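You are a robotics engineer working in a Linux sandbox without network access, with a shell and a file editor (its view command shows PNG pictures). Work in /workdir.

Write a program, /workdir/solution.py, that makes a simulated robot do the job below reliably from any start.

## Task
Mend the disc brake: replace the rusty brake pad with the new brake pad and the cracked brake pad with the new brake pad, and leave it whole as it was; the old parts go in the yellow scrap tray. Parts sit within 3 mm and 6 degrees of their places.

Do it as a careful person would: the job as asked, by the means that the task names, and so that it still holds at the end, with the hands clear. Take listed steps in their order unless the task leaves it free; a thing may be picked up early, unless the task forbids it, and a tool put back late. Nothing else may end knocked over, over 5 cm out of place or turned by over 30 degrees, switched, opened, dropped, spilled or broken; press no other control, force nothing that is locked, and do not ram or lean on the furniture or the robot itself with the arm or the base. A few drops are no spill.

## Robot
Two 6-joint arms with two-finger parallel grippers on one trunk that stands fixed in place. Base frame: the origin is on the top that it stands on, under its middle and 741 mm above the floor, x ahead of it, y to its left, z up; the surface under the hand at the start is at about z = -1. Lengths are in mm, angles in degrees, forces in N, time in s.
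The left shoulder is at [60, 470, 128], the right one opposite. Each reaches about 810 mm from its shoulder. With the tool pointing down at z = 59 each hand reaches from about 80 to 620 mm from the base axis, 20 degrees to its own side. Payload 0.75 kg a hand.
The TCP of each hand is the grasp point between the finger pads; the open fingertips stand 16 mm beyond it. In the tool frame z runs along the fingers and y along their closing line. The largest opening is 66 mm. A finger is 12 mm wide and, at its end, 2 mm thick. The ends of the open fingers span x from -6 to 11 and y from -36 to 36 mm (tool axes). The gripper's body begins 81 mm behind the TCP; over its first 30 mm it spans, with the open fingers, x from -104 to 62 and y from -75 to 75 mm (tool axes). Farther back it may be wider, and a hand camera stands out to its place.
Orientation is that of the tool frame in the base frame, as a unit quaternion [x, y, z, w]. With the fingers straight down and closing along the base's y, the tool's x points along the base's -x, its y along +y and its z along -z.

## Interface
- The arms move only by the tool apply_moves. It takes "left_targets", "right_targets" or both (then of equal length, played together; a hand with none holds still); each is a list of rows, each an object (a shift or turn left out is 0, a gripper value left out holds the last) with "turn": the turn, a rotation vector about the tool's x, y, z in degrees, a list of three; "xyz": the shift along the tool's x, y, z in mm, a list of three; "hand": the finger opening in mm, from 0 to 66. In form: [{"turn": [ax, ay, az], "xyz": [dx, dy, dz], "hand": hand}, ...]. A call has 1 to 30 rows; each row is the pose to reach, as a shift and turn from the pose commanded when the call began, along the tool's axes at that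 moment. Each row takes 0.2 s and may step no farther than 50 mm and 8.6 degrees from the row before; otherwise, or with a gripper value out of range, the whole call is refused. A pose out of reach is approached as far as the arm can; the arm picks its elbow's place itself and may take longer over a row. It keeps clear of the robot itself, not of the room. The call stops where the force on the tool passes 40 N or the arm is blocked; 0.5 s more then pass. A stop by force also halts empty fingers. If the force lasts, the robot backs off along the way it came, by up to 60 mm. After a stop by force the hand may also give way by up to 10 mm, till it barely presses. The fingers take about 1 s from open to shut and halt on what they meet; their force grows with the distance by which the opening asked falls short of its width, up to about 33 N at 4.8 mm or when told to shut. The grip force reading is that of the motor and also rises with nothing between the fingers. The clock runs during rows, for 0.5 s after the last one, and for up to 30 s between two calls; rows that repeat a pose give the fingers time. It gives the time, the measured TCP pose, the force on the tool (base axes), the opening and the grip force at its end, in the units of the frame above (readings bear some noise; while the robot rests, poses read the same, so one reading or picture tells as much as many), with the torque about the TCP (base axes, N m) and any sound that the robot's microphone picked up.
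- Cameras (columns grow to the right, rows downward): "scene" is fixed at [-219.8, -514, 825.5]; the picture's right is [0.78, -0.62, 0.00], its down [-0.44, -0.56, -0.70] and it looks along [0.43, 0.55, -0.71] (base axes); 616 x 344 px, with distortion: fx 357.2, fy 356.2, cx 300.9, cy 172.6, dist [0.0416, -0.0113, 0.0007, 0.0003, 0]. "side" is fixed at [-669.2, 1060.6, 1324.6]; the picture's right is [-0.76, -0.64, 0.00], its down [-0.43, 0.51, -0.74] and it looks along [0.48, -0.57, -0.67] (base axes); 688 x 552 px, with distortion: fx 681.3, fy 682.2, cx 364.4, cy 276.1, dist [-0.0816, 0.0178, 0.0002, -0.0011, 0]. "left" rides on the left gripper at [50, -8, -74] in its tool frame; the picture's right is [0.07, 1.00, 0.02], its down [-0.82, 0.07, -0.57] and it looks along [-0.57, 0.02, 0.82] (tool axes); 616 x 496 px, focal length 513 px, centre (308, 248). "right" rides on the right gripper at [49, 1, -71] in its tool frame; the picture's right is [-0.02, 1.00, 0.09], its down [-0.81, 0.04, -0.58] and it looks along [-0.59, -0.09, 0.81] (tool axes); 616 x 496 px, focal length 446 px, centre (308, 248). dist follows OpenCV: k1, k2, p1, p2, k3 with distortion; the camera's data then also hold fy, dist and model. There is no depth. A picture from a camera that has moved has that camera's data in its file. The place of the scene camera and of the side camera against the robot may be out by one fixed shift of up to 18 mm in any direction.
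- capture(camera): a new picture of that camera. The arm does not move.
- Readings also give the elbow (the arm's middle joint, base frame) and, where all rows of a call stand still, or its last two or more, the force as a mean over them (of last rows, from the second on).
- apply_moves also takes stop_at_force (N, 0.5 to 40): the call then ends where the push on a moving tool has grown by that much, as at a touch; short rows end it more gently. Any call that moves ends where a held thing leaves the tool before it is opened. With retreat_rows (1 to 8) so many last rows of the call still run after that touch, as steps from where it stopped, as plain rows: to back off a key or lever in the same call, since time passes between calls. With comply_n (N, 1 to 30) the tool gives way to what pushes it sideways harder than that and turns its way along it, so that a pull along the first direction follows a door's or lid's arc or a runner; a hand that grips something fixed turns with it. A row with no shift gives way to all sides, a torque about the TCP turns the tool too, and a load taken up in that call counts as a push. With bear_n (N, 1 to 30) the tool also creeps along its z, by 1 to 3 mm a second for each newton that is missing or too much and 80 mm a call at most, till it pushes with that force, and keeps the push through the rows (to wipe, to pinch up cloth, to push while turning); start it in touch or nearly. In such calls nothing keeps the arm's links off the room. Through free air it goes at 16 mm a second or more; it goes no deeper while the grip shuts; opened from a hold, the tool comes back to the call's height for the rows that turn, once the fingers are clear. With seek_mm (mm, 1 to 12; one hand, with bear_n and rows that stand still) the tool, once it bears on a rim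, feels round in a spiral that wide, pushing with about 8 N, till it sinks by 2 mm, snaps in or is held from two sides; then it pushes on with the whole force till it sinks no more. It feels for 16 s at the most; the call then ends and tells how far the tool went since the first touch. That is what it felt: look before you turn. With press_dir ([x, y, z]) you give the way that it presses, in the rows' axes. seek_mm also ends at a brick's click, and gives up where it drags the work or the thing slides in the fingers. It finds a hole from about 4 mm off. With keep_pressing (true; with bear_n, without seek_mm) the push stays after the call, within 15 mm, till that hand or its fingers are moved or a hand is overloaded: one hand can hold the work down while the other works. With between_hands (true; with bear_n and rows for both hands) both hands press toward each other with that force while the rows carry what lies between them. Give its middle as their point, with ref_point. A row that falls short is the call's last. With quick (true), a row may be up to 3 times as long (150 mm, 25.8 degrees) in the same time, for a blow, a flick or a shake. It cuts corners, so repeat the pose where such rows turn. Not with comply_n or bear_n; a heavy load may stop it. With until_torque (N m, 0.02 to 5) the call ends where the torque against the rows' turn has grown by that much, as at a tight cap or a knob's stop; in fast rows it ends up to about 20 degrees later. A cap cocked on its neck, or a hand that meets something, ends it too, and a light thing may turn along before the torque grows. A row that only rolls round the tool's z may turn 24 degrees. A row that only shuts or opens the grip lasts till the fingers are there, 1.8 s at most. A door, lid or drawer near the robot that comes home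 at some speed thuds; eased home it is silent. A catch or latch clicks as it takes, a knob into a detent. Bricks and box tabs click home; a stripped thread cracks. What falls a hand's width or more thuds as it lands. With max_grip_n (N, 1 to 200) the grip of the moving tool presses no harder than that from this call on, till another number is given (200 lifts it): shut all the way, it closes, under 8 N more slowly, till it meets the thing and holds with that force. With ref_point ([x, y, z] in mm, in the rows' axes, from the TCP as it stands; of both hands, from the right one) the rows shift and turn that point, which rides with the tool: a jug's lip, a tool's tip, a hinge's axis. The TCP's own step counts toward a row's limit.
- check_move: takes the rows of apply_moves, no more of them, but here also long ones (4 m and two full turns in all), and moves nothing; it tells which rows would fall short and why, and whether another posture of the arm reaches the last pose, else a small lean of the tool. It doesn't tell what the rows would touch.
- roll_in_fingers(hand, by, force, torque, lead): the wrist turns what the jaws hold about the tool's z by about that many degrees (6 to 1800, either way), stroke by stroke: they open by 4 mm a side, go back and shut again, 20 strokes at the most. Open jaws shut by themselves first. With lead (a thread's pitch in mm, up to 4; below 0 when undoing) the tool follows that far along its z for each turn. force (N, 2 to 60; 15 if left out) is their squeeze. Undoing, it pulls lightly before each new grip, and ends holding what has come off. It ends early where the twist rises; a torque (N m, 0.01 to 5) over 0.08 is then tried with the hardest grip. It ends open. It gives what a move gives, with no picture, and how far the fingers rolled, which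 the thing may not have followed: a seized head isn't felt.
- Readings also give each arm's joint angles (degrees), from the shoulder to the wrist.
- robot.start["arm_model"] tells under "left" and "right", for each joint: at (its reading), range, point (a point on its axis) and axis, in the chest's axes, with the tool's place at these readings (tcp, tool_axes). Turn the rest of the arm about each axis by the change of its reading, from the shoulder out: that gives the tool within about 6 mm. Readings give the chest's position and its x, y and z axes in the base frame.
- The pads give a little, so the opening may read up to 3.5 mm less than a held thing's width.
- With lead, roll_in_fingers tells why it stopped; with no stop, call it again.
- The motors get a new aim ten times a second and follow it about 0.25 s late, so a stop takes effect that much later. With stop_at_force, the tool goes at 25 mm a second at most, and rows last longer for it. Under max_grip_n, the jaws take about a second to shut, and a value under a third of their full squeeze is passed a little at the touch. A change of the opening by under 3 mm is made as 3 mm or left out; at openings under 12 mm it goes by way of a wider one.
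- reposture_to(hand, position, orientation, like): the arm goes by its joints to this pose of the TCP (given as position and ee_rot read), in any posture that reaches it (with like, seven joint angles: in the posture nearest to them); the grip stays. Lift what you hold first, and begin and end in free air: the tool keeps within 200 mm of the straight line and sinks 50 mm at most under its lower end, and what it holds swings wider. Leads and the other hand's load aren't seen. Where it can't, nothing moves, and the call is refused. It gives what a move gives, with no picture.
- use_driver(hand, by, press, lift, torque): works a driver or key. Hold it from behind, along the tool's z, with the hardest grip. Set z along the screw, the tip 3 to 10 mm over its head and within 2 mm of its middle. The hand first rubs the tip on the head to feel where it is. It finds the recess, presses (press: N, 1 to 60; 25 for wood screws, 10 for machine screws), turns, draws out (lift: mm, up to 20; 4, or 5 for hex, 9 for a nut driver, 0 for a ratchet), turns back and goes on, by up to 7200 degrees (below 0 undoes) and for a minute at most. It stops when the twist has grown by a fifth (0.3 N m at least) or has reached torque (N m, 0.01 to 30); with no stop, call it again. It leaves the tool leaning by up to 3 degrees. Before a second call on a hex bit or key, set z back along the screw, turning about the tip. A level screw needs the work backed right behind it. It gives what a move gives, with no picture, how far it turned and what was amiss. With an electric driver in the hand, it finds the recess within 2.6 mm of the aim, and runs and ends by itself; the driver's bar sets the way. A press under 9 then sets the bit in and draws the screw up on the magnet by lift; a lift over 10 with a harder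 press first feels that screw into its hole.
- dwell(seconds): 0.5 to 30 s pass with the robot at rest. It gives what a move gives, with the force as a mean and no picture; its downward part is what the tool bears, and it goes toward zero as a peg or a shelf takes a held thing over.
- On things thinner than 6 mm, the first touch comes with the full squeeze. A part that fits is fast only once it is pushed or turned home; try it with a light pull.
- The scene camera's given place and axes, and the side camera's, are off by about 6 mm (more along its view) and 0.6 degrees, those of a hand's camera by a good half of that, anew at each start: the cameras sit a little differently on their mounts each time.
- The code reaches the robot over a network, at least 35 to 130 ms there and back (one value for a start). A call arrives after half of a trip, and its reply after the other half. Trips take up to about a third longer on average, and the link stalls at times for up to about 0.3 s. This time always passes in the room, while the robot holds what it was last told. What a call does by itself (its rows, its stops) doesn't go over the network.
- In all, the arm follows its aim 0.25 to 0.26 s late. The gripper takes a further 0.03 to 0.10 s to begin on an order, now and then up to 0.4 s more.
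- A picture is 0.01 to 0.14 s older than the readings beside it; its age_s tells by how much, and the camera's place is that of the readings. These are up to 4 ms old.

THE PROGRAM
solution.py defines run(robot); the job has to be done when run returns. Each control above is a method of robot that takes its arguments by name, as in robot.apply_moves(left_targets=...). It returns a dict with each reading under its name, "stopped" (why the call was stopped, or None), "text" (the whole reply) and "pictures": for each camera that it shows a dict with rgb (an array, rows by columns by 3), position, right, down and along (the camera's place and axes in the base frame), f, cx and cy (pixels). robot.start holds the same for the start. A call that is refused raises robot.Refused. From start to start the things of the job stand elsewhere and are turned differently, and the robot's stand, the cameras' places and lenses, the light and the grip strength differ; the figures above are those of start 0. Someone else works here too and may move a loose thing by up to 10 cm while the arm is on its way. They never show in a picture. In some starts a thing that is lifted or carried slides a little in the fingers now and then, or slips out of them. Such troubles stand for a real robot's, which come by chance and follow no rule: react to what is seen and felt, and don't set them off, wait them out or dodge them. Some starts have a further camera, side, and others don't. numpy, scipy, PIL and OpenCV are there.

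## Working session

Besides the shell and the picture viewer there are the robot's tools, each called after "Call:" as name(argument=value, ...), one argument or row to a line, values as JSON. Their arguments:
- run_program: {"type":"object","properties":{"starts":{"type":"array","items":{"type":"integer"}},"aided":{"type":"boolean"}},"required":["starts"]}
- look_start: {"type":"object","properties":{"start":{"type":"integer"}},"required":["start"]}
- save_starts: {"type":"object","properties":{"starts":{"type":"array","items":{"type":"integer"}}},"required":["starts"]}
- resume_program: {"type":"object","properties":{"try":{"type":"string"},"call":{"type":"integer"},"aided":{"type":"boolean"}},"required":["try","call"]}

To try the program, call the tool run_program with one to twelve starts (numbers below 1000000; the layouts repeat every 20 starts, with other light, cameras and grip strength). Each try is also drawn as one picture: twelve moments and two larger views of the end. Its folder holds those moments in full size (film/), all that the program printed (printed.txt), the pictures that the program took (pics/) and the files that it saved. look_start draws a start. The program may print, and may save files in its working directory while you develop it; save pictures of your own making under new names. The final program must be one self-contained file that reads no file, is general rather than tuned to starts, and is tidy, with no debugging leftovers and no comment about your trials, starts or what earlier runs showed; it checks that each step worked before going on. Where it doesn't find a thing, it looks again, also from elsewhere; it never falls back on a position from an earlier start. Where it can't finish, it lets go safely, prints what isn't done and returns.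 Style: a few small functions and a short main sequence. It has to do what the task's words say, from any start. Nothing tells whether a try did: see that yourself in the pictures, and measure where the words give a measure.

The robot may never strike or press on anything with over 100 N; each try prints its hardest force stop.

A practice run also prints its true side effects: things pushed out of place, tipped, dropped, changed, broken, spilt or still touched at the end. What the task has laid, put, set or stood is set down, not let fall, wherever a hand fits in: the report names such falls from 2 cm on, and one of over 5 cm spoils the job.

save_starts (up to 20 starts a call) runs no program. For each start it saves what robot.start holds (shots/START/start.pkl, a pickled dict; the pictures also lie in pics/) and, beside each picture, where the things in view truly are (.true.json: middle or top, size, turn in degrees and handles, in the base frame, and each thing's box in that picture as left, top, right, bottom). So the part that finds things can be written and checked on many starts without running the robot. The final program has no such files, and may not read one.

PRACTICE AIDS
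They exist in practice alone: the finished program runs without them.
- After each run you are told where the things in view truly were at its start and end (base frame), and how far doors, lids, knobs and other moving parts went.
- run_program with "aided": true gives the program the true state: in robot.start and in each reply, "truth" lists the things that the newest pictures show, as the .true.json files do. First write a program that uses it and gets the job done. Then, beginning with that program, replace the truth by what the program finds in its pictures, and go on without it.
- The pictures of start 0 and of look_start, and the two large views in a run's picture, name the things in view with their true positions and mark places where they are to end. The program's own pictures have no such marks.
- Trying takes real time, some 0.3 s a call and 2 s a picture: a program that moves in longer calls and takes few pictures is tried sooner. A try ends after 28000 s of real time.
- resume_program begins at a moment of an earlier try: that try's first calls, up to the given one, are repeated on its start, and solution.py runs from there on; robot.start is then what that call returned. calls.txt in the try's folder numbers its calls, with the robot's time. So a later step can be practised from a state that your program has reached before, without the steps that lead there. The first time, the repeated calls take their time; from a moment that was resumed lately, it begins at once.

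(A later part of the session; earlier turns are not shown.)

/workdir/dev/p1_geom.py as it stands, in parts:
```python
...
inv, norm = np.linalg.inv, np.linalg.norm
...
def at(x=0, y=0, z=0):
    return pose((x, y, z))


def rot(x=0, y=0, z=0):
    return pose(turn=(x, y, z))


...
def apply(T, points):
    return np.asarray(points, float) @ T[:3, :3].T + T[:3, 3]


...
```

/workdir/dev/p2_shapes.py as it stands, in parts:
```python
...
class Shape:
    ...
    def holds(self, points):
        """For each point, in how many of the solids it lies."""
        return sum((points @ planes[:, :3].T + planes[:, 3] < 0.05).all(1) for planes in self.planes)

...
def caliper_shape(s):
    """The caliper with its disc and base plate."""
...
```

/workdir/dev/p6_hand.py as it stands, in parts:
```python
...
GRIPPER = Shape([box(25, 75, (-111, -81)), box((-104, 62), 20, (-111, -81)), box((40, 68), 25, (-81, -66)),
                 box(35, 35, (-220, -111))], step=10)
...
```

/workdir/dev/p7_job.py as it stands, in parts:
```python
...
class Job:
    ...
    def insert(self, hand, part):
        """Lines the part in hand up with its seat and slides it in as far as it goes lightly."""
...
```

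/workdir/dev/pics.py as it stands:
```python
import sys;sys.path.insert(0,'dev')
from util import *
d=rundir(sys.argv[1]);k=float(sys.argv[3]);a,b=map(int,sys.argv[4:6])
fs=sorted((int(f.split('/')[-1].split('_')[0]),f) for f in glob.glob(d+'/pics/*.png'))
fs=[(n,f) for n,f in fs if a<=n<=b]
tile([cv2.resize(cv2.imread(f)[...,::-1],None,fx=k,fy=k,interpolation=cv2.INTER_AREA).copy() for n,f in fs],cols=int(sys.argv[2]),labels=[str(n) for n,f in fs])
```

```bash
cd /workdir && cat dev/p7_job.py
```

```text
# ---------------------------------------------------------------- the job

HARD = -12  # poses with less ease are not tried
FIRM = 34  # N, the hardest push or pull, of which the joints' friction takes some


class Job:
    def __init__(self, robot):
        self.robot, self.left, self.right = robot, Hand(robot, "left"), Hand(robot, "right")
        self.tray = self.clutter = None
        self.build(at(), 1.0)

    def build(self, brake, s, rusty=0):
        """Sets up the whole brake at a pose and scale, with the rusty pad in its front (0) or rear (1) seat."""
        self.brake, self.table, self.caliper = brake, brake[2, 3] - 136 * s, caliper_shape(s)
        self.scale = s #D
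        self.cover, self.pin = Cover("pad cover", DARK, s), Pin("pad pin", BRASS, s)
        self.old = [OldPad("rusty pad", RUST, s, 180 * rusty), OldPad("cracked pad", GREY, s, 180 - 180 * rusty)]
        self.new = [Pad("new rear pad", BLUE, s, 180), Pad("new front pad", BLUE, s)]
        for part in (self.cover, self.pin, *self.old):
            part.pose, part.seated = brake @ part.seat, True

    def other(self, hand):
        return self.left if hand is self.right else self.right

    def assembly(self, but=None):
        """The caliper and what sits in it, as (shape, pose)."""
        parts = (self.cover, self.pin, *self.old, *self.new)
        return [(self.caliper, self.brake)] + [(p.shape, p.pose) for p in parts if p.seated and p is not but]

    def parked(self, but=None):
        """What waits on the bench to be put back, as (shape, pose)."""
        return [(p.shape, p.pose) for p in (self.cover, self.pin) if not p.seated and p is not but]

    def lookalikes(self, part):
        """The centres of the seated pads that look like a part."""
        return [p.centre() for p in self.new if p.seated and p is not part and p.colour == part.colour]

    def spots(self, colour, height, width, *hands):
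        """Where the fixed cameras show a colour, about within the reach of some hands."""
        names = [name for name in ("scene", "side") if name in self.robot.start["pictures"]]
        views = [View(self.robot.capture(camera=name)["pictures"][name]) for name in names]
        spots = [points.mean(0) for view in views for points in blobs(view, colour, height, width)]
        return [spot for spot in spots if all(norm(hand.nearest(spot) - spot) < 130 for hand in hands)]

    def find_brake(self):
        for spot in [*self.spots(RED, 105, 100, self.left, self.right)[:2], *[np.array([260, y, 105]) for y in (-30, -130, 70)]]:
            view = self.right.look(spot, 290, 50)
            for points in blobs(view, RED, 115, 100)[:2]:
                guesses = [at(*points.mean(0)[:2], 132) @ rot(z=yaw) for yaw in range(-42, 43, 12)]
                fits = [Fit([view], self.assembly(), guess, (12, 12, 12, 3, 3, 4)).search(4, 1) for guess in guesses]
                fit = max(fits, key=lambda f: f.score)
                if fit.share > 0.55 and fit.count > 400:
                    return fit.pose
        raise Trouble("the brake was not found")

    def circle(self, hand, guess):
        """Looks at the brake from several sides; gives (hand, joint angles, fit) for each view that shows it."""
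        spot, sights = middle(guess), []
        for farther in (0, 30):
            for distance, dip, swing, roll in ((270, 40, 0, 0), (200, 35, 25, 0), (210, 60, 0, 75), (210, 60, 0, -75), (200, 25, -25, 0)):
                view = hand.look(spot, distance + farther, dip, hand.heading(spot) + swing, roll)
                fit = Fit([view], self.assembly(), guess, (9, 9, 9, 3, 3, 3), hand.pose).search(14 + farther, 5)
                if fit.share > 0.55 and fit.count > 400:
                    sights.append((hand, hand.q, fit))
                    guess = fit.pose
            hand.retire()
            if len(sights) > 2:
                return sights
        raise Trouble("the brake was not seen well enough")

    def rust(self, pad, fit):
        """How rusty a pad looks in the view of a fit of the whole brake."""
        return overlap(fit.views[0], self.old[0], fit.pose @ pad.seat, [(shape, fit.pose @ T) for shape, T in self.assembly(pad)])

    def survey(self):
        """Finds the brake's pose and size, each arm's errors, and the seat of the rusty pad."""
        self.left.retire()
        rough, hands = self.find_brake(), (self.right, self.left)
        rough = at(*middle(rough)) @ rot(z=bearing(rough[:, 0]))
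        sights = [sight for hand in hands for sight in self.circle(hand, rough)]
        eyes = [(hand, q, inv(fit.pose) @ fit.views[0].pose) for hand, q, fit in sights]
        spread = np.r_[np.tile((1.2, 1.2, 1.2, 3, 3, 3, 0.7, 0.7, 0.7, 0.3, 0.3, 0.3), 2), 30, 30, 30, 10, 0.04]

        def adopt(x):
            """Gives the arms the errors in x; returns the brake's pose and scale in it."""
            v = x * spread
            for hand, errors in zip(hands, v[:24].reshape(2, 12)):
                hand.offsets, hand.trim = errors[:6], unsix(errors[6:])
            return rough @ pose(v[24:27], (0, 0, v[27])), 1 + v[28]

        def misses(x):
            brake, s = adopt(x)
            errors = [six(inv(brake @ at(*middle(eye) * (s - 1)) @ eye) @ hand.tool(q) @ hand.camera) for hand, q, eye in eyes]
            return np.r_[(np.array(errors) / (0.7, 0.7, 0.7, 0.15, 0.15, 0.15)).ravel(), x]

        rusts = [sum(self.rust(pad, fit) for *_, fit in sights) for pad in self.old]
        self.build(*adopt(least_squares(misses, np.zeros(29), loss="soft_l1", f_scale=2).x), np.argmax(rusts))
        print('rusts', np.array(rusts), len(sights)) #D
        print('brake', six(self.brake), 's %.4f' % self.scale, 'table', self.table) #D

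    def anchor(self, hand, view, screens=()):
        """Corrects a hand's pose, and its view's, by the brake in that view."""
        fit = Fit([view], self.assembly(), at(), (1.5, 1.5, 1.5, 0.4, 0.4, 0.4), hand.pose, screens).refine(widths=(7, 5, 3, 2, 1.2, 0.8))
        if fit.share > 0.45 and fit.count > 150:
            hand.trim = hand.trim @ inv(hand.pose) @ inv(fit.pose) @ hand.pose
        tell('anchor', fit) #D
        return hand.mounted(view)

    def free_spot(self, part):
        """A place for a part on the bench, near the right arm, with nothing round it.

        The cover goes outward, which keeps the pin, that may roll, away from the bench's edge.
        """
        centre = np.r_[self.right.shoulder[:2] + (350, 70), self.table]
        if not self.right.load:
            view = self.right.look(centre, 420, 75, height=self.table + 280)
            edges = norm(np.gradient(cv2.GaussianBlur(view.smooth, (0, 0), 1.5), axis=(0, 1)), axis=(0, 3)) > 2.5
            edges[[0, -1]] = edges[:, [0, -1]] = True
            self.clutter = view.cast(np.argwhere(edges)[::7, ::-1], self.table)
        clutter = np.vstack([self.clutter, *[apply(T, shape.corners) for shape, T in self.parked(part)]])
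        grid = centre + np.array([(x, y, 0) for x in range(-120, 46, 15) for y in range(-120, 151, 15)])
        wish = centre - (0, 110 * (part is self.cover), 0)
        return max(grid, key=lambda point: min(norm(clutter - point, axis=1).min(), 120) - 0.1 * norm(point - wish))

    def find_tray(self):
        """The pose of the tray's floor; if the hand's load hides it from everywhere, as it was last seen."""
        hand, likely = self.left, self.spots(YELLOW, 25, 165, self.left)[:2] if self.tray is None else [middle(self.tray)]
        for spot in [*likely, *[np.array([x, 250, 25]) for x in (250, 130, 350)]]:
            for _ in range(3):
                away = rot(z=hand.heading(spot))[:3, 0]
                shifts = (-60, 10, 80) if hand.load else (0,)  # shut fingers leave only a strip of the view
                views = [hand.look(spot + shift * away, 420, 72, height=self.table + 300) for shift in shifts]
                found = [points for view in views for points in blobs(view, YELLOW, self.table + 32, 130)]
                if not found:
                    break
                rim = np.vstack([points for points in found if norm(points.mean(0) - max(found, key=len).mean(0)) < 160])
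                centre, size, yaw = cv2.minAreaRect(rim[:, :2].astype(np.float32))
                print('tray', np.array(centre), np.array(size), round(yaw)) #D
                if norm(spot[:2] - centre) < 25 and min(size) > 110:
                    self.tray = at(*centre, self.table + 4) @ rot(z=(yaw + 45) % 90 - 45)
                    return self.tray
                spot = np.r_[centre, spot[2]]
        if self.tray is None or not hand.load:
            raise Trouble("the scrap tray was not found")
        return self.tray

    def recognise(self, view, part, points, floor, reach, tilt=0):
        """Likely fits, as (merit, fit), of a loose part that lies on a floor, within reach of some points, with about that tilt."""
        weights = 0.3 + 0.7 * np.float32(cv2.dilate(coloured(view, part.colour), np.ones((15, 15), np.uint8))[::3, ::3] > 0)
        changes = np.random.default_rng(0).normal(size=(tilt // 2 + 1, 6)) * (0, 0, 0.5, 1, 1, 1) * (tilt > 0)
        spread, fits = (reach / 2.5, reach / 2.5, 4 + tilt / 2, max(tilt, 6), max(tilt, 6), 6), []
        for rest in part.rests + part.perches:
            height = apply(part.lying(UP * (floor + 1), rest), part.patch)[2]
            for place in view.cast(view.project(np.reshape(points, (-1, 3))), height):
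                screens, matches = [(TRUNK, at()), (self.caliper, self.brake @ at(z=-5)), *self.assembly()[1:]], []
                screens += [(POCKET, at(*place[:2], self.table))] if part in self.new and height > floor + 38.5 else []
                for yaw in range(0, 360, 15):
                    fit = Fit([view], [(part.shape, at())], at(*place) @ rot(z=yaw) @ rest @ inv(at(*part.patch)), spread, screens=screens)
                    matches += [(*match, fit) for change in changes for match in fit.slide(change, 3, weights)]
                matches.sort(key=lambda m: -m[0])
                fits += [fit.refine(change, (7, 5, 3, 2, 1.2, 0.8)) for _, change, fit in matches[:4 + tilt // 3]]
        taken = self.lookalikes(part)
        merits = [merit(fit, part, 1) * (1 if part.pose is None else 1 - gap(fit.pose, part.pose)[1] / 2000) for fit in fits]
        for worth, fit in sorted(zip(merits, fits), key=lambda pair: -pair[0]):
            if worth and all(norm(part.centre(fit.pose) - centre) > 14 for centre in taken):
                taken.append(part.centre(fit.pose))
                tell('recognise', fit, part.name, reach, tilt, 'merit', round(worth), part.centre(fit.pose), fit.pose[2, :3]) #D
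                yield worth, fit

    def confirm(self, hand, part, fit):
        """Looks at a likely fit from another side; if it holds, the part has that pose."""
        centre, corners = part.centre(fit.pose), apply(fit.pose, part.shape.corners)
        spot, first = hand.nearest(centre), unit(middle(fit.views[0].pose) - centre)

        def worth(where):
            T = hand.viewpoint(*where)
            eye = middle(T @ hand.camera)
            hidden = sum(shape.hides(apply(inv(X), eye), apply(inv(X), corners)).mean() for shape, X in fit.screens)
            return min(norm(unit(eye - centre) - first), 0.35) - hidden + 0.05 * min(self.ease(hand, part, at(z=-30) @ T, OPEN), -5)

        view = hand.look(*max(((spot, 330, dip, hand.heading(spot) + swing) for dip in (60, 80) for swing in (0, 45, -45)), key=worth))
        guesses = [fit.pose @ flip for flip in part.flips]
        guesses += [other.pose for _, other in self.recognise(view, part, centre, self.table + 3, 40)][:2]
        fits = [Fit([view, *fit.views], fit.parts, X, [4] * 6, screens=fit.screens).search(4, 2) for X in guesses]
        both = max(fits, key=lambda f: f.score)
        fit = Fit([view], fit.parts, both.pose, (1.5, 1.5, 0.5, 1, 1, 1), screens=fit.screens).refine()
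        sure = merit(fit, part, 1); tell('confirm', fit, round(sure), part.centre(both.pose), both.pose[2, :3]) #D
        sunk, ray = self.table - apply(fit.pose, part.shape.corners)[:, 2].min(), middle(view.pose) - centre
        rests = -35 < sunk < 16 or norm(part.centre(fit.pose) - middle(self.brake)) < 90
        print('  both', round(both.share, 2)) #D
        if merit(fit, part, 1) < part.least or both.share < part.faint or not rests:
            return False
        print('  sunk', round(sunk, 1)) #D
        part.pose, part.screens = at(*ray / ray[2] * sunk * (sunk > -3)) @ fit.pose, fit.screens
        return True

    def find(self, hand, part):
        """Looks for a loose part where it was last, and then round about."""
        last = (self.right.shoulder + middle(self.brake)) / 2 + (70, -30, 0) if part.pose is None else part.centre()
        top, swing = apply(self.brake, (0, 0, 25)), (0, 20, -20)[part.searches % 3]
        part.searches += 1
        for k, step in enumerate([(0, 0), (0, 0), (-100, 200), (-100, -200), (120, 200), (120, -200), (-220, 0), (220, 0)]):
            spot = hand.nearest(np.r_[last[:2] + step, self.table + 20])
            beside = bool(norm((spot - top)[:2]) < 150)
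            heading = hand.heading(spot) + (swing + (0 if k or beside else 35)) * np.sign(hand.shoulder[1])
            view = hand.look(spot, 410 if k or beside else 300, 80 if k == 1 else 68, heading, height=self.table + 230)
            patches = [points.mean(0) for points in blobs(view, part.colour, spot[2], part.size, [(TRUNK, at()), *self.assembly()])]
            likely = sorted((p for p in patches if norm(p - spot) < 300), key=lambda p: norm(p - spot))[:3] + [spot] * (k < 2)
            grid = spot + np.mgrid[-110:111:110, -110:111:110, :1].reshape(3, -1).T
            level, found = [(likely, self.table, 40), (grid, self.table, 75)], []
            tilted = [(likely, self.table + 10, 50, 22), ([top] * beside, top[2] - 10, 60, 22)]
            for where in level + tilted:
                found = sorted([*found, *self.recognise(view, part, *where)], key=lambda pair: -pair[0])
                if found and found[0][0] > 100 and self.confirm(hand, part, found.pop(0)[1]):
                    return
            if any(self.confirm(hand, part, fit) for worth, fit in found[:3] if worth > 0.75 * part.least):
                return
        raise Astray(f"the {part.name} was not found")

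    def side_views(self, part, hand):
        """Two views of a part's way into the brake, from the other hand's camera."""
        eye, yaw, mouth = self.other(hand), bearing(self.brake[:, 0]), apply(self.brake, part.mouth)
        views = (eye.look(mouth, 240, dip, yaw + heading * np.sign(eye.shoulder[1])) for heading, dip in part.angles)
        screens = hand.screens() if hand.load else [(part.shape, self.out(part, d)) for d in (0, 20)]
        return [self.anchor(eye, view, screens) for view in views]

    def sight(self, hand, part):
        """Measures how a part sits in the hand; returns by how much that differs from what was thought."""
        views = self.side_views(part, hand)
< truncated lines 231-255 >
            match = np.min([m[c[:, 1], c[:, 0]] for m, c in zip(matches, cells)], axis=0)
            found.append((match.max(), at(*shifts[match.argmax()]) @ X))
        for _, X in sorted(found, key=lambda pair: -pair[0])[:60]:
            fit = Fit(views, body, X, (4, 4, 4, 8, 8, 8), screens=screens).refine(widths=(7, 5, 5, 3, 3, 2, 1.2, 0.8))
            singles = (Fit([view], body, fit.pose, [0.3] * 6, screens=screens).refine(widths=(1.2, 0.8)) for view in views)
            apart = all(norm(part.centre(fit.pose) - centre) > 14 for centre in self.lookalikes(part))
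            if apart and merit(fit, part, 1) and all(merit(single, part) for single in singles):
                yield fit

    def inspect(self, part):
        """Looks whether a part is in its seat or on the brake; returns whether it is home."""
        part.seated = False
        self.right.retire()
        views, spread = self.side_views(part, self.right), np.r_[1.5 + 3 * abs(part.way), 2, 2, 2]
        guesses = [self.out(part, distance) for distance in np.arange(0, part.depth, 12)]
        fits = [Fit(views, [(part.shape, at())], X, spread, screens=self.assembly()).search(2, 1) for X in guesses]
        tell('inspect0', max(fits, key=lambda f: merit(f, part)), part.name) #D
        fits = [fit for fit in fits if merit(fit, part, 0.5)] or list(self.askew(part, views))
        if fits:
            part.seated, part.pose = True, max(fits, key=lambda fit: merit(fit, part)).pose
            tell('inspect', max(fits, key=lambda f: merit(f, part)), part.name, six(inv(self.brake) @ part.pose @ inv(part.seat))) #D
        seat = self.out(part, 0)
        return part.seated and norm(part.centre() - part.centre(seat)) < 2 and gap(part.pose, seat)[1] < 5

    def out(self, part, distance):
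        """The pose of a part that far out of its seat."""
        return self.brake @ at(*part.way * distance) @ part.seat

    def ease(self, hand, part, T, opening):
        """How well a hand can come down to a pose: its joints' room up to 5 degrees, less for what it would touch."""
        body, fingers = apply(T, GRIPPER.points), apply(T, finger_shapes(opening)[1].points)
        low = max(self.table + 4 - body[:, 2].min(), self.table - 6 - fingers[:, 2].min(), 0)
        room = HARD - 1 if low > 9 else min(hand.room(T, at(z=60) @ T), 5) - 2 * low
        if room < HARD:
            return room
        points = np.r_[body, fingers[::3], apply(hand.elbow(hand.joints(T)), SLEEVE.points), [middle(T @ inv(PINCH))] * 6]
        swept = np.vstack([points + UP * z for z in (0, 40, 80)])
        obstacles = [(TRUNK, at()), *self.assembly(part), *self.parked(part)]
        return room - 3 * sum(np.count_nonzero(shape.holds(apply(inv(X), swept))) for shape, X in obstacles)

    def eases(self, hand, part, poses, grips):
        """The ease of each grip (columns) of a part at each of some poses (rows)."""
        return np.array([[self.ease(hand, part, T @ grip, opening) for grip, _, opening in grips] for T in poses])

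    def takes(self, hand, part, grips):
        """The poses that a part is as good as in, and how well each grip (columns) takes it from above at each (rows)."""
        poses = [part.pose] if part.seated else part.pose @ np.array(part.twins)
        slopes = np.array([[abs((T @ grip)[2, 1]) for grip, _, _ in grips] for T in poses])
        return poses, self.eases(hand, part, poses, grips) - 40 * np.maximum(slopes - 0.55, 0)

    def next_goals(self, hand, part, goals):
        """The goals of a loose part or, if no one grip gets it there, poses on the bench that bring it nearer."""
        doubts = part.doubts(part.grips)
        here = self.takes(hand, part, part.grips)[1].max(0) - doubts + doubts.min()
        there = self.eases(hand, part, goals, part.grips).max(0)
        if np.minimum(here, there).max() > min(here.max() - 5, -2) or hand is self.left:
            return goals
        poses = part.lyings(self.free_spot(part))
        eases = self.eases(hand, part, poses, part.grips)
        for _ in range(3):
            good = np.minimum(eases, there).max(1) > min(there.max() - 3, 0)
            there = eases[good].max(0, initial=HARD)
            if np.minimum(here, there).max() > here.max() - 5:
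                return poses[good]
        return goals

    def look_closer(self, hand, part):
        """Measures a loose part again, from right above it."""
        fit = Fit([hand.view()], [(part.shape, at())], part.pose, (3, 3, 0.3, 1, 1, 2), screens=part.screens).search(12, 8)
        print('  close', merit(fit, part), fit.fill, part.centre(fit.pose)) #D
        if fit.share < part.faint - 0.1:
            raise Trouble(f"the {part.name} has moved")
        part.pose = fit.pose

    def grasp(self, hand, part, grips, goals):
        """Takes hold of a part with the grip that best suits where it is and one of its goals."""
        poses, rates = self.takes(hand, part, grips)
        rates = np.minimum(rates, self.eases(hand, part, goals, grips).max(0))
        if rates.max() < HARD:
            raise Astray(f"the {part.name} is out of reach")
        doubts = part.doubts(grips) + [min(0.8 * k, 4 + 0.1 * k) for k in range(len(grips))]
        twin, choice = np.unravel_index(np.argmax(rates - np.add.outer(0.8 * np.arange(len(poses)), doubts)), rates.shape)
        part.pose, (grip, width, opening) = poses[twin], grips[choice]
        hand.travel(at(z=35) @ part.pose @ grip, self.table + 220, 2, opening)
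        if not part.seated:
            self.look_closer(hand, part)
        goal = part.pose @ grip
        part.misses.append((grip, width))
        hand.go(at(z=30) @ goal, 1.5)
        if hand.shove(-UP, 21, 3, 7, at(z=30) @ goal) < 18:
            raise Trouble(f"something is in the way to the {part.name}")
        hand.go(at(z=7) @ goal, 0.9, 12, loose=UP)
        to_bench = apply(goal, (0, 0, 16))[2] < self.table + 5
        hand.shove(-UP, 15 if to_bench else 7, 2, 4, at(z=7) @ goal)
        hand.fingers(0)
        print('grasp', part.name, twin, choice, round(rates.max()), 'off', six(inv(goal) @ hand.pose), 'opening', hand.opening, round(width, 1)) #D
        if not -3.3 < hand.opening - width < 1.8:
            raise Trouble(f"the {part.name} was missed")
        part.misses.clear()
        hand.load, hand.grip, hand.width, hand.setbacks = part, grip, width, 0
        hand.held = at(*middle(inv(hand.pose) @ goal) * (1, 0, 1)) @ inv(grip)

    def draw(self, hand, part, grips, distance, goals):
        """Draws a part that far out of its seat."""
        way = self.brake[:3, :3] @ part.way
        rest = distance - middle(part.pose - self.out(part, 0)) @ way
        self.grasp(hand, part, grips, goals)
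        if hand.shove(way, rest + distance / 5, FIRM) < rest:
            raise Trouble(f"the {part.name} does not come out")

    def unseat(self, hand, part, goals):
        self.anchor(hand, hand.look(apply(self.brake, (0, 0, 20)), 190, 45, height=self.table + 230))
        if part.tugs and gap(part.pose, self.out(part, 0))[0] < 13:
            self.draw(hand, part, part.first_grips, 15, [part.pose])
            hand.let_go(10)
        self.draw(hand, part, part.seat_grips, part.depth, goals)
        part.seated = False

    def fetch(self, hand, part, goals):
        """Takes a part up, out of its seat or from where it lies, in a grip that suits one of its goals."""
        self.other(hand).retire()
        for _ in range(5):
            if hand.load:
                return
            aims = goals
            if part.seated:
                self.unseat(hand, part, goals)
            else:
                self.find(hand, part)
                aims = self.next_goals(hand, part, goals)
                self.grasp(hand, part, part.grips, aims)
            hand.go(at(z=30) @ hand.pose, 8, 10)
            if aims is not goals:
                self.put(hand, aims)
        raise Trouble(f"the {part.name} does not lie right")

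    def put(self, hand, goals, wider=20):
        """Sets the part in hand down, by touch, at the easiest of some poses."""
        tools = [goal @ inv(hand.held) for goal in goals]
        goal = max(tools, key=lambda T: self.ease(hand, hand.load, T, OPEN) - 0.01 * abs(hand.joints(T)[3::2]).sum())
        distances = norm(np.linspace(hand.pose, goal, 20)[:, :2, 3] - self.brake[:2, 3], axis=1)
        hand.travel(at(z=70) @ goal, self.table + (280 if distances.min() < min(110, distances[0] - 25) else 200))
        hand.go(at(z=12) @ goal, 2)
        hand.shove(-UP, 22, 2)
        hand.let_go(wider)

    def park(self, hand, part):
        """Takes a part off the brake and sets it on the bench."""
        goals = part.lyings(self.free_spot(part), 1)
        self.fetch(hand, part, goals)
        self.put(hand, goals)

    def scrap(self, hand, part):
        """Takes an old pad out and lays it in its half of the tray."""
        def goals(tray):
            side = 1 if part is self.old[0] else -1
            return [part.lying(apply(tray, (31 * side, -14 * k, 0)), rot(z=bearing(tray[:, 0]) + 90 * k) @ rot(y=slant) @ rot(z=face))
                    for k in (1, -1) for slant in (90, 45) for face in (0, 180)]

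        self.fetch(hand, part, goals(self.find_tray() if self.tray is None else self.tray))
        self.put(hand, goals(self.find_tray()), 45 if hand.width < 16 else 8)
        tray = self.find_tray()
        self.find(hand, part)
        if abs(apply(inv(tray), part.centre())).max() > 65:
            raise Trouble(f"the {part.name} is not in the tray")

    def insert(self, hand, part):
        """Lines the part in hand up with its seat and slides it in as far as it goes lightly."""
        way = self.brake[:3, :3] @ part.way
        nose = part.centre(at()) - part.way * np.ptp(part.shape.corners @ part.way) / 2
        before = self.out(part, part.depth + 25) @ inv(hand.held)
        hand.travel(at(z=45) @ before)
        hand.go(before, 3)
        self.sight(hand, part)
        for attempt in range(8):
            hand.go(self.out(part, part.depth + 6) @ inv(hand.held), 1, 10, point=apply(hand.held, nose), loose=way)
            if self.sight(hand, part) > 3 + attempt:
                continue
            hand.go(self.out(part, part.depth + 4) @ inv(hand.held), 0.5, 10, point=apply(hand.held, nose), loose=way)
            line = self.out(part, part.depth) @ inv(hand.held)
            aside = [k * axis for axis in self.brake[:3, :3].T[part.way == 0] for k in (3, -3)]
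            entered = any(hand.shove(-way, 10, 3, 4, at(*shift) @ line) > 6 for shift in [(0, 0, 0), *aside])
            if entered and hand.shove(-way, part.depth + 4, 8, 5, line) > part.depth - part.tight:
                self.sight(hand, part)
                off = middle(inv(self.out(part, 0)) @ hand.pose @ hand.held @ at(*nose)) - nose
                if norm(np.cross(off, part.way)) < 5:
                    part.seated = True
                    return hand.let_go()
            hand.shove(way, 5, 20, 5, line)
        raise Trouble(f"the {part.name} does not go in")

    def press(self, hand, part):
        """Pushes a part home with the fingertips."""
        way = self.brake[:3, :3] @ part.way
        rest = middle(part.pose - self.out(part, 0)) @ way + 8
        starts = [(self.out(part, rest) @ touch, opening) for touch, opening in part.presses]
        start, opening = max(starts, key=lambda pair: min(hand.room(pair[0]), 8))
        self.other(hand).retire()
        hand.travel(at(z=30) @ start, self.table + 220, hand=opening)
        hand.go(start, 1, 10, loose=way)
        hand.shove(-way, rest + 5, FIRM, start=start)
        hand.go(at(*way * 15) @ hand.pose, 8, 8)
        hand.retire()

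    def install(self, hand, part):
        """Puts a part into its seat."""
        self.fetch(hand, part, [self.out(part, part.tight - 4)])
        self.insert(hand, part)
        hand.retire()
        if (hand.snapped or not part.presses) and self.inspect(part):
            return
        for pusher in (self.right, self.left, self.right):
            if part.seated and part.presses and gap(part.pose, self.out(part, 0))[1] < 15:
                self.press(pusher, part)
                if self.inspect(part):
                    return
        raise Trouble(f"the {part.name} is not home")

    def persist(self, step, hand, part):
        """Does a step, and begins it again from where things are if it goes wrong.

        What lies beyond one hand, the other one puts into its seat.
        """
        worker = hand
        for attempt in range(12):
            try:
                if attempt and self.take_stock(part) and step == self.install:
                    return
                if worker is not hand:
                    self.install(worker, part)
                    worker = hand
                    if step == self.install:
                        return
                return step(hand, part)
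            except Trouble as trouble:
                print(f"Setback: {trouble}.")
                print('  at call', self.robot.n) #D
                worker = self.other(worker) if isinstance(trouble, Astray) else worker
        raise Trouble(f"gave up on the {part.name}")

    def take_stock(self, part):
        """Frees the hands and tells whether a part is home; a hand that carries it first gets a second try."""
        for hand in (self.left, self.right):
            hand.setbacks += 1
            if hand.load and not part.seated and hand.setbacks < 2:
                return False
        self.free_hands()
        return part.pose is not None and norm((part.centre() - middle(self.brake))[:2]) < 150 and self.inspect(part)

    def free_hands(self):
        """Sets down what is carried, lets go and takes both hands away."""
        for hand in sorted((self.left, self.right), key=lambda hand: hand.load is not None):
            if hand.load and not hand.load.seated:
                spot = self.free_spot(hand.load) if hand is self.right else middle(self.find_tray())
                self.put(hand, hand.load.lyings(spot))
            hand.let_go()
            hand.retire()


def steps(job):
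    """The job in its order, as (step, hand, part)."""
    return ([(job.park, job.right, part) for part in (job.cover, job.pin)]
            + [(job.scrap, job.left, part) for part in job.old]
            + [(job.install, job.right, part) for part in (*job.new, job.pin, job.cover)])


def run(robot):
    job, done = Job(robot), 0
    try:
        job.survey()
        for step in steps(job):
            job.persist(*step)
            done += 1
        job.left.retire()
        print("The brake is mended, and the old pads are in the scrap tray.")
    except Trouble as trouble:
        undone = ", ".join(f"{step.__name__} the {part.name}" for step, _, part in steps(job)[done:])
        print(f"Stopped: {trouble}. Not done: {undone}.")
        for _ in range(3):
            with contextlib.suppress(Trouble):
                return job.free_hands()
```

```bash
cd /workdir && ls runs/047_start142 && cat runs/047_start142/printed.txt && sed -n 305,340p runs/047_start142/calls.txt && ls runs/047_start142/pics | sed -n '1,400p' | awk -F_ '$1>=345 && $1<=385' | tr '\n' ' '
```

```text
calls.txt
film
film.png
pics
printed.txt
solution.py
Setback: the new rear pad left the fingers.
Setback: the right arm was stopped.
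Setback: the right arm was stopped.
Setback: the right arm was stopped.
The brake is mended, and the old pads are in the scrap tray.
305 404.6 s apply_moves
306 407.3 s apply_moves
307 408.9 s apply_moves
308 410.5 s apply_moves
309 411.5 s apply_moves
310 413.1 s apply_moves
311 414.4 s apply_moves
312 417.4 s apply_moves
313 418.2 s apply_moves
314 420.1 s apply_moves
315 420.5 s capture
316 426.7 s apply_moves
317 427.1 s capture
318 433.1 s apply_moves
319 434.6 s apply_moves
320 436.3 s apply_moves
321 437.3 s apply_moves
322 438.8 s apply_moves
323 440.4 s apply_moves
324 442.6 s apply_moves
325 443.3 s apply_moves
326 445.7 s apply_moves
327 446.1 s capture
328 452.1 s apply_moves
329 452.5 s capture
330 459.4 s apply_moves
331 464.0 s apply_moves
332 465.1 s apply_moves
333 465.5 s capture
334 466.5 s apply_moves
335 467.5 s apply_moves
336 468.5 s apply_moves
337 469.4 s apply_moves
338 470.2 s apply_moves
339 471.0 s apply_moves
340 471.9 s apply_moves
355_right.json 355_right.png 357_right.json 357_right.png 368_right.json 368_right.png 370_right.json 370_right.png 374_right.json 374_right.png 
```

```bash
cd /workdir && cat dev/dbg.py; cat dev/build.sh dev/final.sh; ls runs/047_start142/film
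```

```text
import pickle, traceback
np.set_printoptions(precision=1, suppress=True, linewidth=250, legacy='1.25')
LOG, FITS = [], []
class Spy:
    def __init__(s, robot): s.r = robot; s.start = robot.start; s.Refused = robot.Refused; s.n = 0; s.last = robot.start
    def __getattr__(s, name):
        def call(**kw):
            r = getattr(s.r, name)(**kw); s.n += 1
            if 'time_s' in r: s.last = r
            e = {k: v for k, v in r.items() if k not in ('pictures', 'text')}
            extra = {k: v for k, v in e.items() if v and not k.startswith(('left', 'right', 'chest', 'time', 'truth', 'taken', 'stops so'))}
            if extra: print('  !! call', s.n, (e.get('stopped') or '')[:90], e.get('heard') or '', [k for k in extra if not k.startswith(('stopped', 'heard'))] or '')
            if name == 'apply_moves' and 'short' in r['text']: print('  !! call', s.n, r['text'][:400].replace('\n', ' | '))
            LOG.append(dict(n=s.n, name=name, kw=kw, r=e, text=r.get('text')))
            return r
        return call
def tell(what, fit, *more):
    print(SPY.n, what, fit.change * fit.spread, 'share %.2f' % fit.share, fit.count, 'fill %.2f' % fit.fill if hasattr(fit, 'fill') else '', *more)
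    for v in fit.views:
        P, *_ = v.outline(fit.parts, fit.pose, fit.screens)
        FITS.append(dict(n=getattr(v, 'n', 0), at=SPY.n, what=what, px=v.project(apply(fit.pose, P)).astype(np.float32), share=fit.share, X=fit.pose, cam=v.pose))
_search, _view = Fit.search, Hand.view
def _s(*a, **k):
    fit = _search(*a, **k); name = traceback.extract_stack(limit=2)[0].name
    if name not in ('recognise', '<genexpr>', '<listcomp>', 'inspect', '__init__'): tell(name, fit)
    return fit
Fit.search = _s
def _v(self):
    v = _view(self); v.n = SPY.n; return v
Hand.view = _v
main = run
def run(robot):
    global SPY
    SPY = Spy(robot); t = time.process_time()
    try: main(SPY)
    except Exception: print(traceback.format_exc())
    print('END calls', SPY.n, 'time', SPY.last['time_s'], 'cpu', round(time.process_time() - t))
    pickle.dump((LOG, FITS), open('log.pkl', 'wb'))
    print(' ' * 3000)
cd /workdir; cat dev/p[1-9]_*.py dev/dbg.py > solution.py; python3 -m py_compile solution.py && wc -l solution.py
cd /workdir; cat dev/p[1-9]_*.py | grep -v '#D$' | python3 -c "import sys; sys.stdout.write(sys.stdin.read().rstrip() + '\n')" > solution.py; python3 -m py_compile solution.py && wc -l solution.py
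00_0s.png
01_37s.png
02_80s.png
03_128s.png
04_178s.png
05_242s.png
06_335s.png
07_467s.png
08_608s.png
09_749s.png
10_877s.png
11_985s.png
```

```bash
cd /workdir && cat > solution.py <<'E'
def run(robot):
    print(robot.start["text"])
    for c in ("scene", "right", "left"):
        robot.capture(camera=c)
E
```

```text
(no output)
```

Call:
resume_program(
  try="047_start142",
  call=320,
)

```text
start 142: the program ran to its end; ended at 437 s after 3 calls; force stops 1, the hardest at 49 N; side effects: none; picture: runs/048_start142/film.png
truly, at the start (base frame, mm): new brake pad middle [118.0, -339.0, 47.0], turned -105.0 degrees; new brake pad middle [172.0, -353.0, 47.0], turned -105.0 degrees; pad pin middle [221.0, -97.0, 135.0], turned -105.0 degrees; pad cover middle [231.0, -100.0, 142.0], turned -105.0 degrees; rusty brake pad middle [220.0, -97.0, 133.0], turned -105.0 degrees; cracked brake pad middle [243.0, -103.0, 133.0], turned 75.0 degrees; yellow scrap tray top [270.0, 185.0, -2.0], turned -110.0 degrees; scrap tray middle [270.0, 185.0, 10.0], turned -110.0 degrees; hydraulic fluid bottle middle [628.0, -245.0, 94.0], turned -39.0 degrees
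truly, at the end (base frame, mm): new brake pad middle [139.0, -333.0, 25.0], turned -9.0 degrees; new brake pad middle [172.0, -353.0, 47.0], turned -105.0 degrees; pad pin middle [315.0, -316.0, -1.0], turned -59.0 degrees; pad cover middle [362.0, -435.0, 10.0], turned 179.0 degrees; rusty brake pad middle [302.0, 184.0, 4.0], turned -19.0 degrees; cracked brake pad middle [245.0, 200.0, 4.0], turned 160.0 degrees; yellow scrap tray top [270.0, 185.0, -2.0], turned -110.0 degrees; scrap tray middle [270.0, 185.0, 10.0], turned -110.0 degrees
time_s: 436.3
left_position: [211.9, 275.5, 381.2]
left_ee_rot: [0.412, 0.906, -0.069, 0.067]
left_force: [-1.1, 2.4, -5.7]
left_wrist_torque: [-0.04, -0.04, -0.03]
left_grip_width: 66.0
left_grip_force: 0.0
left_joint angles: [48.8, -20.7, 0.0, 81.3, 4.3, 109.1, 1.6]
left_elbow: [26.9, 507.8, 430.1]
right_position: [159.5, -293.4, 89.8]
right_ee_rot: [-0.622, 0.725, -0.221, -0.197]
right_force: [0.4, -1.4, 0.9]
right_wrist_torque: [-0.04, -0.08, -0.07]
right_grip_width: 39.6
right_grip_force: 0.1
right_joint angles: [70.6, 0.4, 0.0, 124.9, -10.2, 87.9, -7.2]
right_elbow: [80.0, -412.1, 427.8]
left joints allow a turn about the tool's z of: [170.0, -170.0]
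chest position: [0.2, 0.2, 128.1]
chest axes: [[1.0, 0.0, 0.0], [0.0, 1.0, 0.0], [0.0, 0.0, 1.0]]
stops so far: 1, the hardest at 49 N
```

```bash
cd /workdir && cp old/final_v11.py solution.py && ls runs/048_start142/pics | tail -12; python3 - <<'E'
from PIL import Image
import glob
fs=sorted(glob.glob('runs/048_start142/pics/*.png'))[-3:]
ims=[Image.open(f) for f in fs]+[Image.open('runs/047_start142/pics/357_right.png')]
W=Image.new('RGB',(1232,992))
for i,im in enumerate(ims): W.paste(im,((i%2)*616,(i//2)*496))
W.save('pics/a.png')
E
```

```text
363_scene.json
363_scene.png
364_right.json
364_right.png
365_left.json
365_left.png
```

View /workdir/pics/a.png

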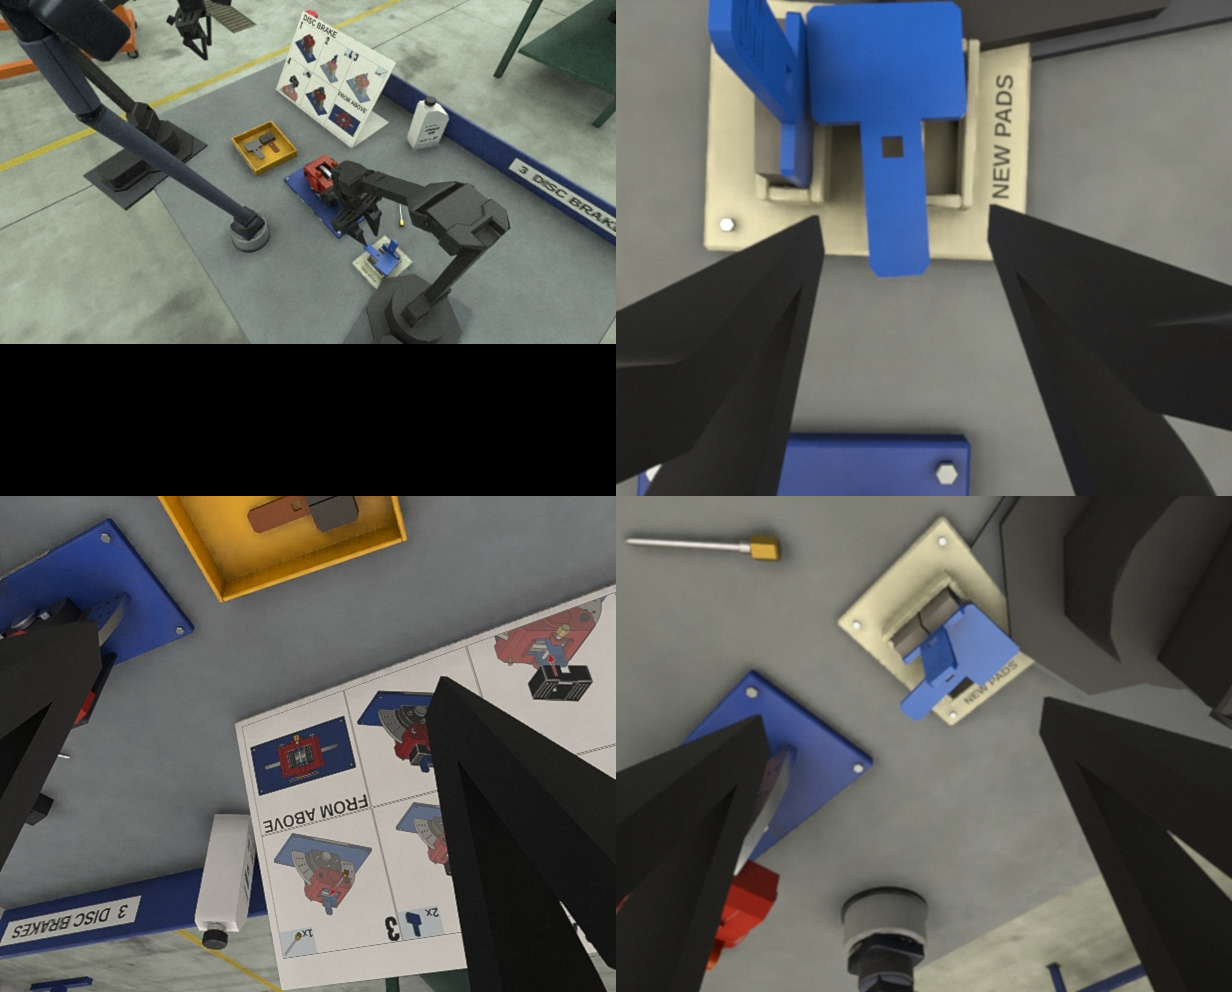

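```bash
cd /workdir && cat dev/p2_shapes.py | head -150; cat > /tmp/c.py <<'E'
import sys; sys.path.insert(0,'/workdir')
from solution import *
np.set_printoptions(precision=1,suppress=True)
T=at(159.5,-293.4,89.8); T[:3,:3]=Rotation.from_quat([-0.622,0.725,-0.221,-0.197]).as_matrix()
B=at(231,-100,125)@rot(z=-15)
cal=caliper_shape(1.0)
from scipy.spatial import cKDTree
tree=cKDTree(cal.points)
for name,X in [('here',T)]+[(f'up{z}',at(z=z)@T) for z in (-30,-15,20,40,60)]+[('letgo',at(z=15)@T@at(z=-35))]:
    P=apply(inv(B)@X,GRIPPER.points)
    d,i=tree.query(P); k=d.argmin()
    print(name,np.count_nonzero(cal.holds(P)),d.min(),GRIPPER.points[k],cal.points[i[k]])
E
python3 /tmp/c.py
```

```text
# ---------------------------------------------------------------- shapes

class Shape:
    """Convex solids with points along their edges. Blanks only hide things.

    Lines are (points, normal) drawn on faces; one with a null normal is the gleam along a polished rod.
    """

    def __init__(self, solids, blanks=(), lines=(), scale=1.0, step=1.5, seams=True):
        self.planes, corners, edges = [], [], []
        for k, solid in enumerate([*solids, *blanks]):
            hull = ConvexHull(np.array(solid, float) * scale)
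            self.planes.append(np.unique(hull.equations.round(5), axis=0))
            if k < len(solids):
                for a, b in ((a, b) for a, near in enumerate(hull.neighbors) for b in near if a < b):
                    na, nb = hull.equations[[a, b], :3]
                    if na @ nb < 0.9999:
                        edges.append((*np.intersect1d(hull.simplices[a], hull.simplices[b]) + len(corners), na, nb))
                corners += list(hull.points)
        for line, normal in lines:
            edges += [(len(corners) + i, len(corners) + i + 1, normal, normal) for i in range(len(line) - 1)]
            corners += list(np.array(line, float) * scale)
        self.corners = np.array(corners)
        rows = []
        for i, j, na, nb in edges:
            a, b = self.corners[i], self.corners[j]
            n = int(np.clip(round(norm(b - a) / step), 1, 45))
            rows += [np.r_[a + (b - a) * t, unit(b - a), na, nb] for t in (np.arange(n) + 0.5) / n]
        rows = np.array(rows)
        self.points, self.ways, self.na, self.nb = np.split(rows if seams else rows[self.holds(rows[:, :3]) < 2], 4, axis=1)
        bend = (self.na * self.nb).sum(1)
        self.sharp, self.gleams = (bend < 0.88) | (bend > 0.9999), ~self.na.any(1)

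    def entries(self, eye, points):
        """For each solid, the share of the way from the eye to each point at which it is met (inf if not)."""
        shares = np.full((len(self.planes), len(points)), np.inf)
        for row, planes in zip(shares, self.planes):
            slope = (points - eye) @ planes[:, :3].T + 1e-9
            t = -(planes[:, :3] @ eye + planes[:, 3]) / slope
            first = np.where(slope < 0, t, 0).max(1, initial=0)
            np.copyto(row, first, where=first < np.where(slope > 0, t, 1).min(1, initial=1))
        return shares

    def hides(self, eye, points):
        return (self.entries(eye, points) < 1).any(0)

    def holds(self, points):
        """For each point, in how many of the solids it lies."""
        return sum((points @ planes[:, :3].T + planes[:, 3] < 0.05).all(1) for planes in self.planes)

    def outline(self, eye):
        """Indices of the edge points that show from the eye."""
        to_eye = unit(eye - self.points)
        a, b = (self.na * to_eye).sum(1) > 0, (self.nb * to_eye).sum(1) > 0
        i = np.flatnonzero((a ^ b) | (a & b & self.sharp) | self.gleams)
        return i[~self.hides(eye, self.points[i] + 0.6 * to_eye[i] + 0.05 * (self.na[i] + self.nb[i]))]


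def box(x, y, z):
    """Corners of a box; each span is a pair, or one number for a half width."""
    x, y, z = (s if np.ndim(s) else (-s, s) for s in (x, y, z))
    return [(a, b, c) for a in x for b in y for c in z]


def slab(x, half):
    """A prism along x, from the half of its (y, z) profile."""
    return [(a, s * y, z) for a in x for s in (-1, 1) for y, z in half]


def rod(x, radius, y=0.0, z=0.0, sides=20):
    """A prism or cone along x, with a corner on top."""
    angles = np.arange(sides) * 2 * np.pi / sides
    return [(a, y + r * np.sin(t), z + r * np.cos(t)) for a, r in zip(x, np.broadcast_to(radius, len(x))) for t in angles]


def square(x, y, z):
    """The outline of a level rectangle, as a line of a Shape."""
    return [(-x, -y, z), (x, -y, z), (x, y, z), (-x, y, z), (-x, -y, z)], (0, 0, 1)


@functools.lru_cache
def finger_shapes(opening):
    """The fingers in the tool frame: their outline as the hand's camera sees it, and their bulk."""
    def pair(points):
        return [(np.array(points) + [0, opening / 2, 0]) * [1, s, 1] for s in (-1, 1)]

    rim = [(-13.75, 2.88, -25), (-1.36, 0, 16), (8.6, 0, 16), (8.6, 1.5, 16), (17.32, 18.04, -25)]
    middle = box((-14.7, 18.6), (2, 19), (-25,))
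    bulk = [middle + box((-2.2, 9.4), (-0.7, 2.2), (16.7,)), middle + box((-24, 21.5), (4.5, 31), (-42, -62)),
            box((10, 22.3), (4.5, 30), (-37.5, -60))]
    return (Shape([], lines=[(line, (0.6, 0, -0.8)) for line in pair(rim)], step=0.5),
            Shape([solid for points in bulk for solid in pair(points)], step=10))


def caliper_shape(s):
    """The caliper with its disc and base plate."""
    body = slab((-40.7, 40.7), [(50.4, 0), (60, -10), (60, -36.1), (38.5, -52.7)])
    plate = box(67.6, 140, (-136, -127.2))
    disc = slab((-4.9, 4.9), [(108.2 * np.cos(t), 108.2 * (np.sin(t) - 1)) for t in np.radians(np.arange(0, 90, 6))])
    pistons = [rod((k * 40.7, k * 49.5), 21.8, z=-26.9, sides=32) for k in (-1, 1)]
    bosses = [rod((k * 25, k * 34.8), 8.7, z=9.5) for k in (-1, 1)]
    bolts = [rod((-45, -40.7), 7, k * 47.5, -24, 8) for k in (-1, 1)]
    rails = [box(19, (k * 28.5, k * 32), (0, 4)) for k in (-1, 1)]
    bracket, nipple, hub = box((47, 55), 45, (-127.2, -20)), box((27, 35), (-52.5, -44.5), (0, 11.5)), rod((-30, 0), 58, 0, -126, 12)
    window = [([(k * 20.5, -27.5, 0), (k * 20.5, 27.5, 0)], (0, 0, 1)) for k in (-1, 1)]
    return Shape([body, plate, disc, *pistons, *bosses], [*bolts, *rails, bracket, nipple, hub], window, s)


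def cover_shape(s):
    return Shape([box(23.6, 35.6, (0, 33))], lines=[square(21.2, 14.8, 33), (square(21.2, 33.2, 0)[0], (0, 0, -1))], scale=s)


def pin_shape(s):
    head, neck = rod((-59.6, -44.1), 7.8, z=9.5), rod((-44.1, -34.8), 4.3, z=9.5)
    shaft = [(x, 0, 9.5) for x in np.linspace(-34, 38.7, 5)], (0, 0, 0)
    return Shape([head, neck], lines=[shaft], scale=s, step=0.5)


def pad_shape(s):
    x = (-19.73, -15.26)
    tab = slab(x, [(10.7, -2.3), (10.7, 50.8), (7.8, 54.9)])
    back = slab(x, [(25.4, -1.3), (27.3, -3.2), (27.3, -38.5), (25.4, -40.5)])
    lining = box((x[1], -5.6), 26.4, (-39.5, -5.4))
    hole = [([(a, y, z + 8.6) for y, z, _ in square(3.9, 3.9, 0)[0]], (k, 0, 0)) for a, k in zip(x, (-1, 1))]
    groove = [([(-5.6, y, -39.5), (-5.6, y, -5.4)], (1, 0, 0)) for y in (-0.8, 0.8)]
    return Shape([tab, back, lining], lines=hole + groove, scale=s, step=1.0, seams=False)


here 0 5.040963190014897 [-104.  -20.  -96.] [-19.9 -60.  -10. ]
up-30 4 2.1767635011585744 [-104.  -20. -106.] [-19.9 -60.  -36.1]
up-15 4 2.795326161982158 [ -99.1  -20.  -111. ] [-21.7 -60.  -10. ]
up20 0 13.143024920659313 [-104.  -20.  -86.] [-18.1 -60.  -10. ]
up40 0 26.852203728142424 [-104.  -15.  -81.] [-21.7 -50.4   0. ]
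up60 0 41.21606525458798 [-104.  -15.  -81.] [-21.7 -50.4   0. ]
letgo 0 18.193925920583663 [-104.   -5.  -81.] [-36.2 -50.4   0. ]
```

```bash
cd /workdir && ls runs/047_start142/pics | grep png | awk -F_ '$1>=385' | tr '\n' ' '; python3 dev/pics.py 047.142 6 0.36 420 600
```

```text
392_left.png 395_left.png 401_left.png 403_left.png 434_left.png 436_left.png 443_left.png 445_left.png 448_right.png 450_right.png 461_right.png 463_right.png 474_right.png 476_right.png 489_right.png 531_left.png 533_left.png 538_left.png 540_left.png 563_left.png 565_left.png 571_left.png 573_left.png 577_right.png 579_right.png 582_right.png 602_left.png 604_left.png 611_left.png 613_left.png 637_left.png 639_left.png 668_left.png 670_left.png 674_right.png 676_right.png 680_right.png 697_left.png 699_left.png 707_left.png 709_left.png 735_left.png 737_left.png 743_left.png 746_left.png 
```

View /workdir/pics/a.png

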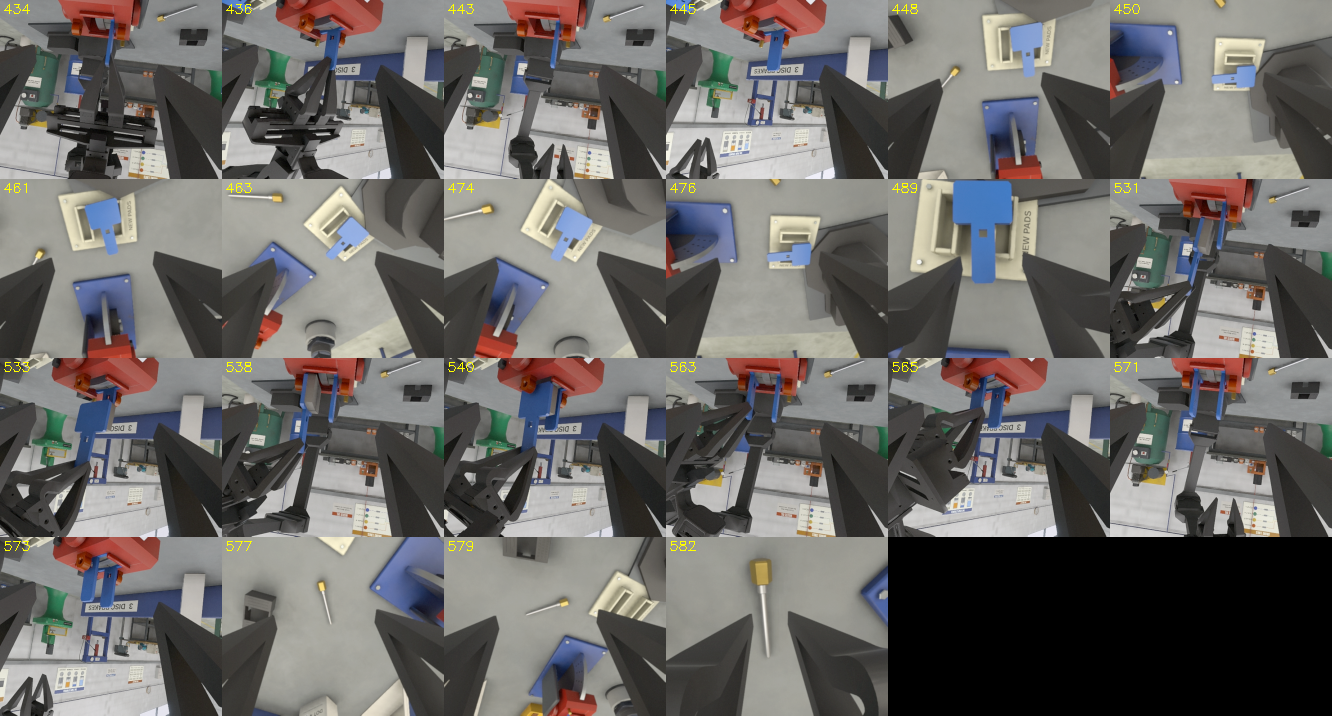

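```bash
cd /workdir && python3 - <<'E'
from PIL import Image
import glob
fs=['runs/047_start142/pics/%s_left.png'%n for n in (395,436,604,639)]
ims=[Image.open(f).rotate(180) for f in fs]
W=Image.new('RGB',(1232,992))
for i,im in enumerate(ims): W.paste(im,((i%2)*616,(i//2)*496))
W.save('pics/a.png')
im=Image.open('runs/048_start142/pics/363_scene.png').crop((280,130,460,300)).resize((1080,1020),Image.BICUBIC); im.save('pics/b.png')
E
```

```text
(no output)
```

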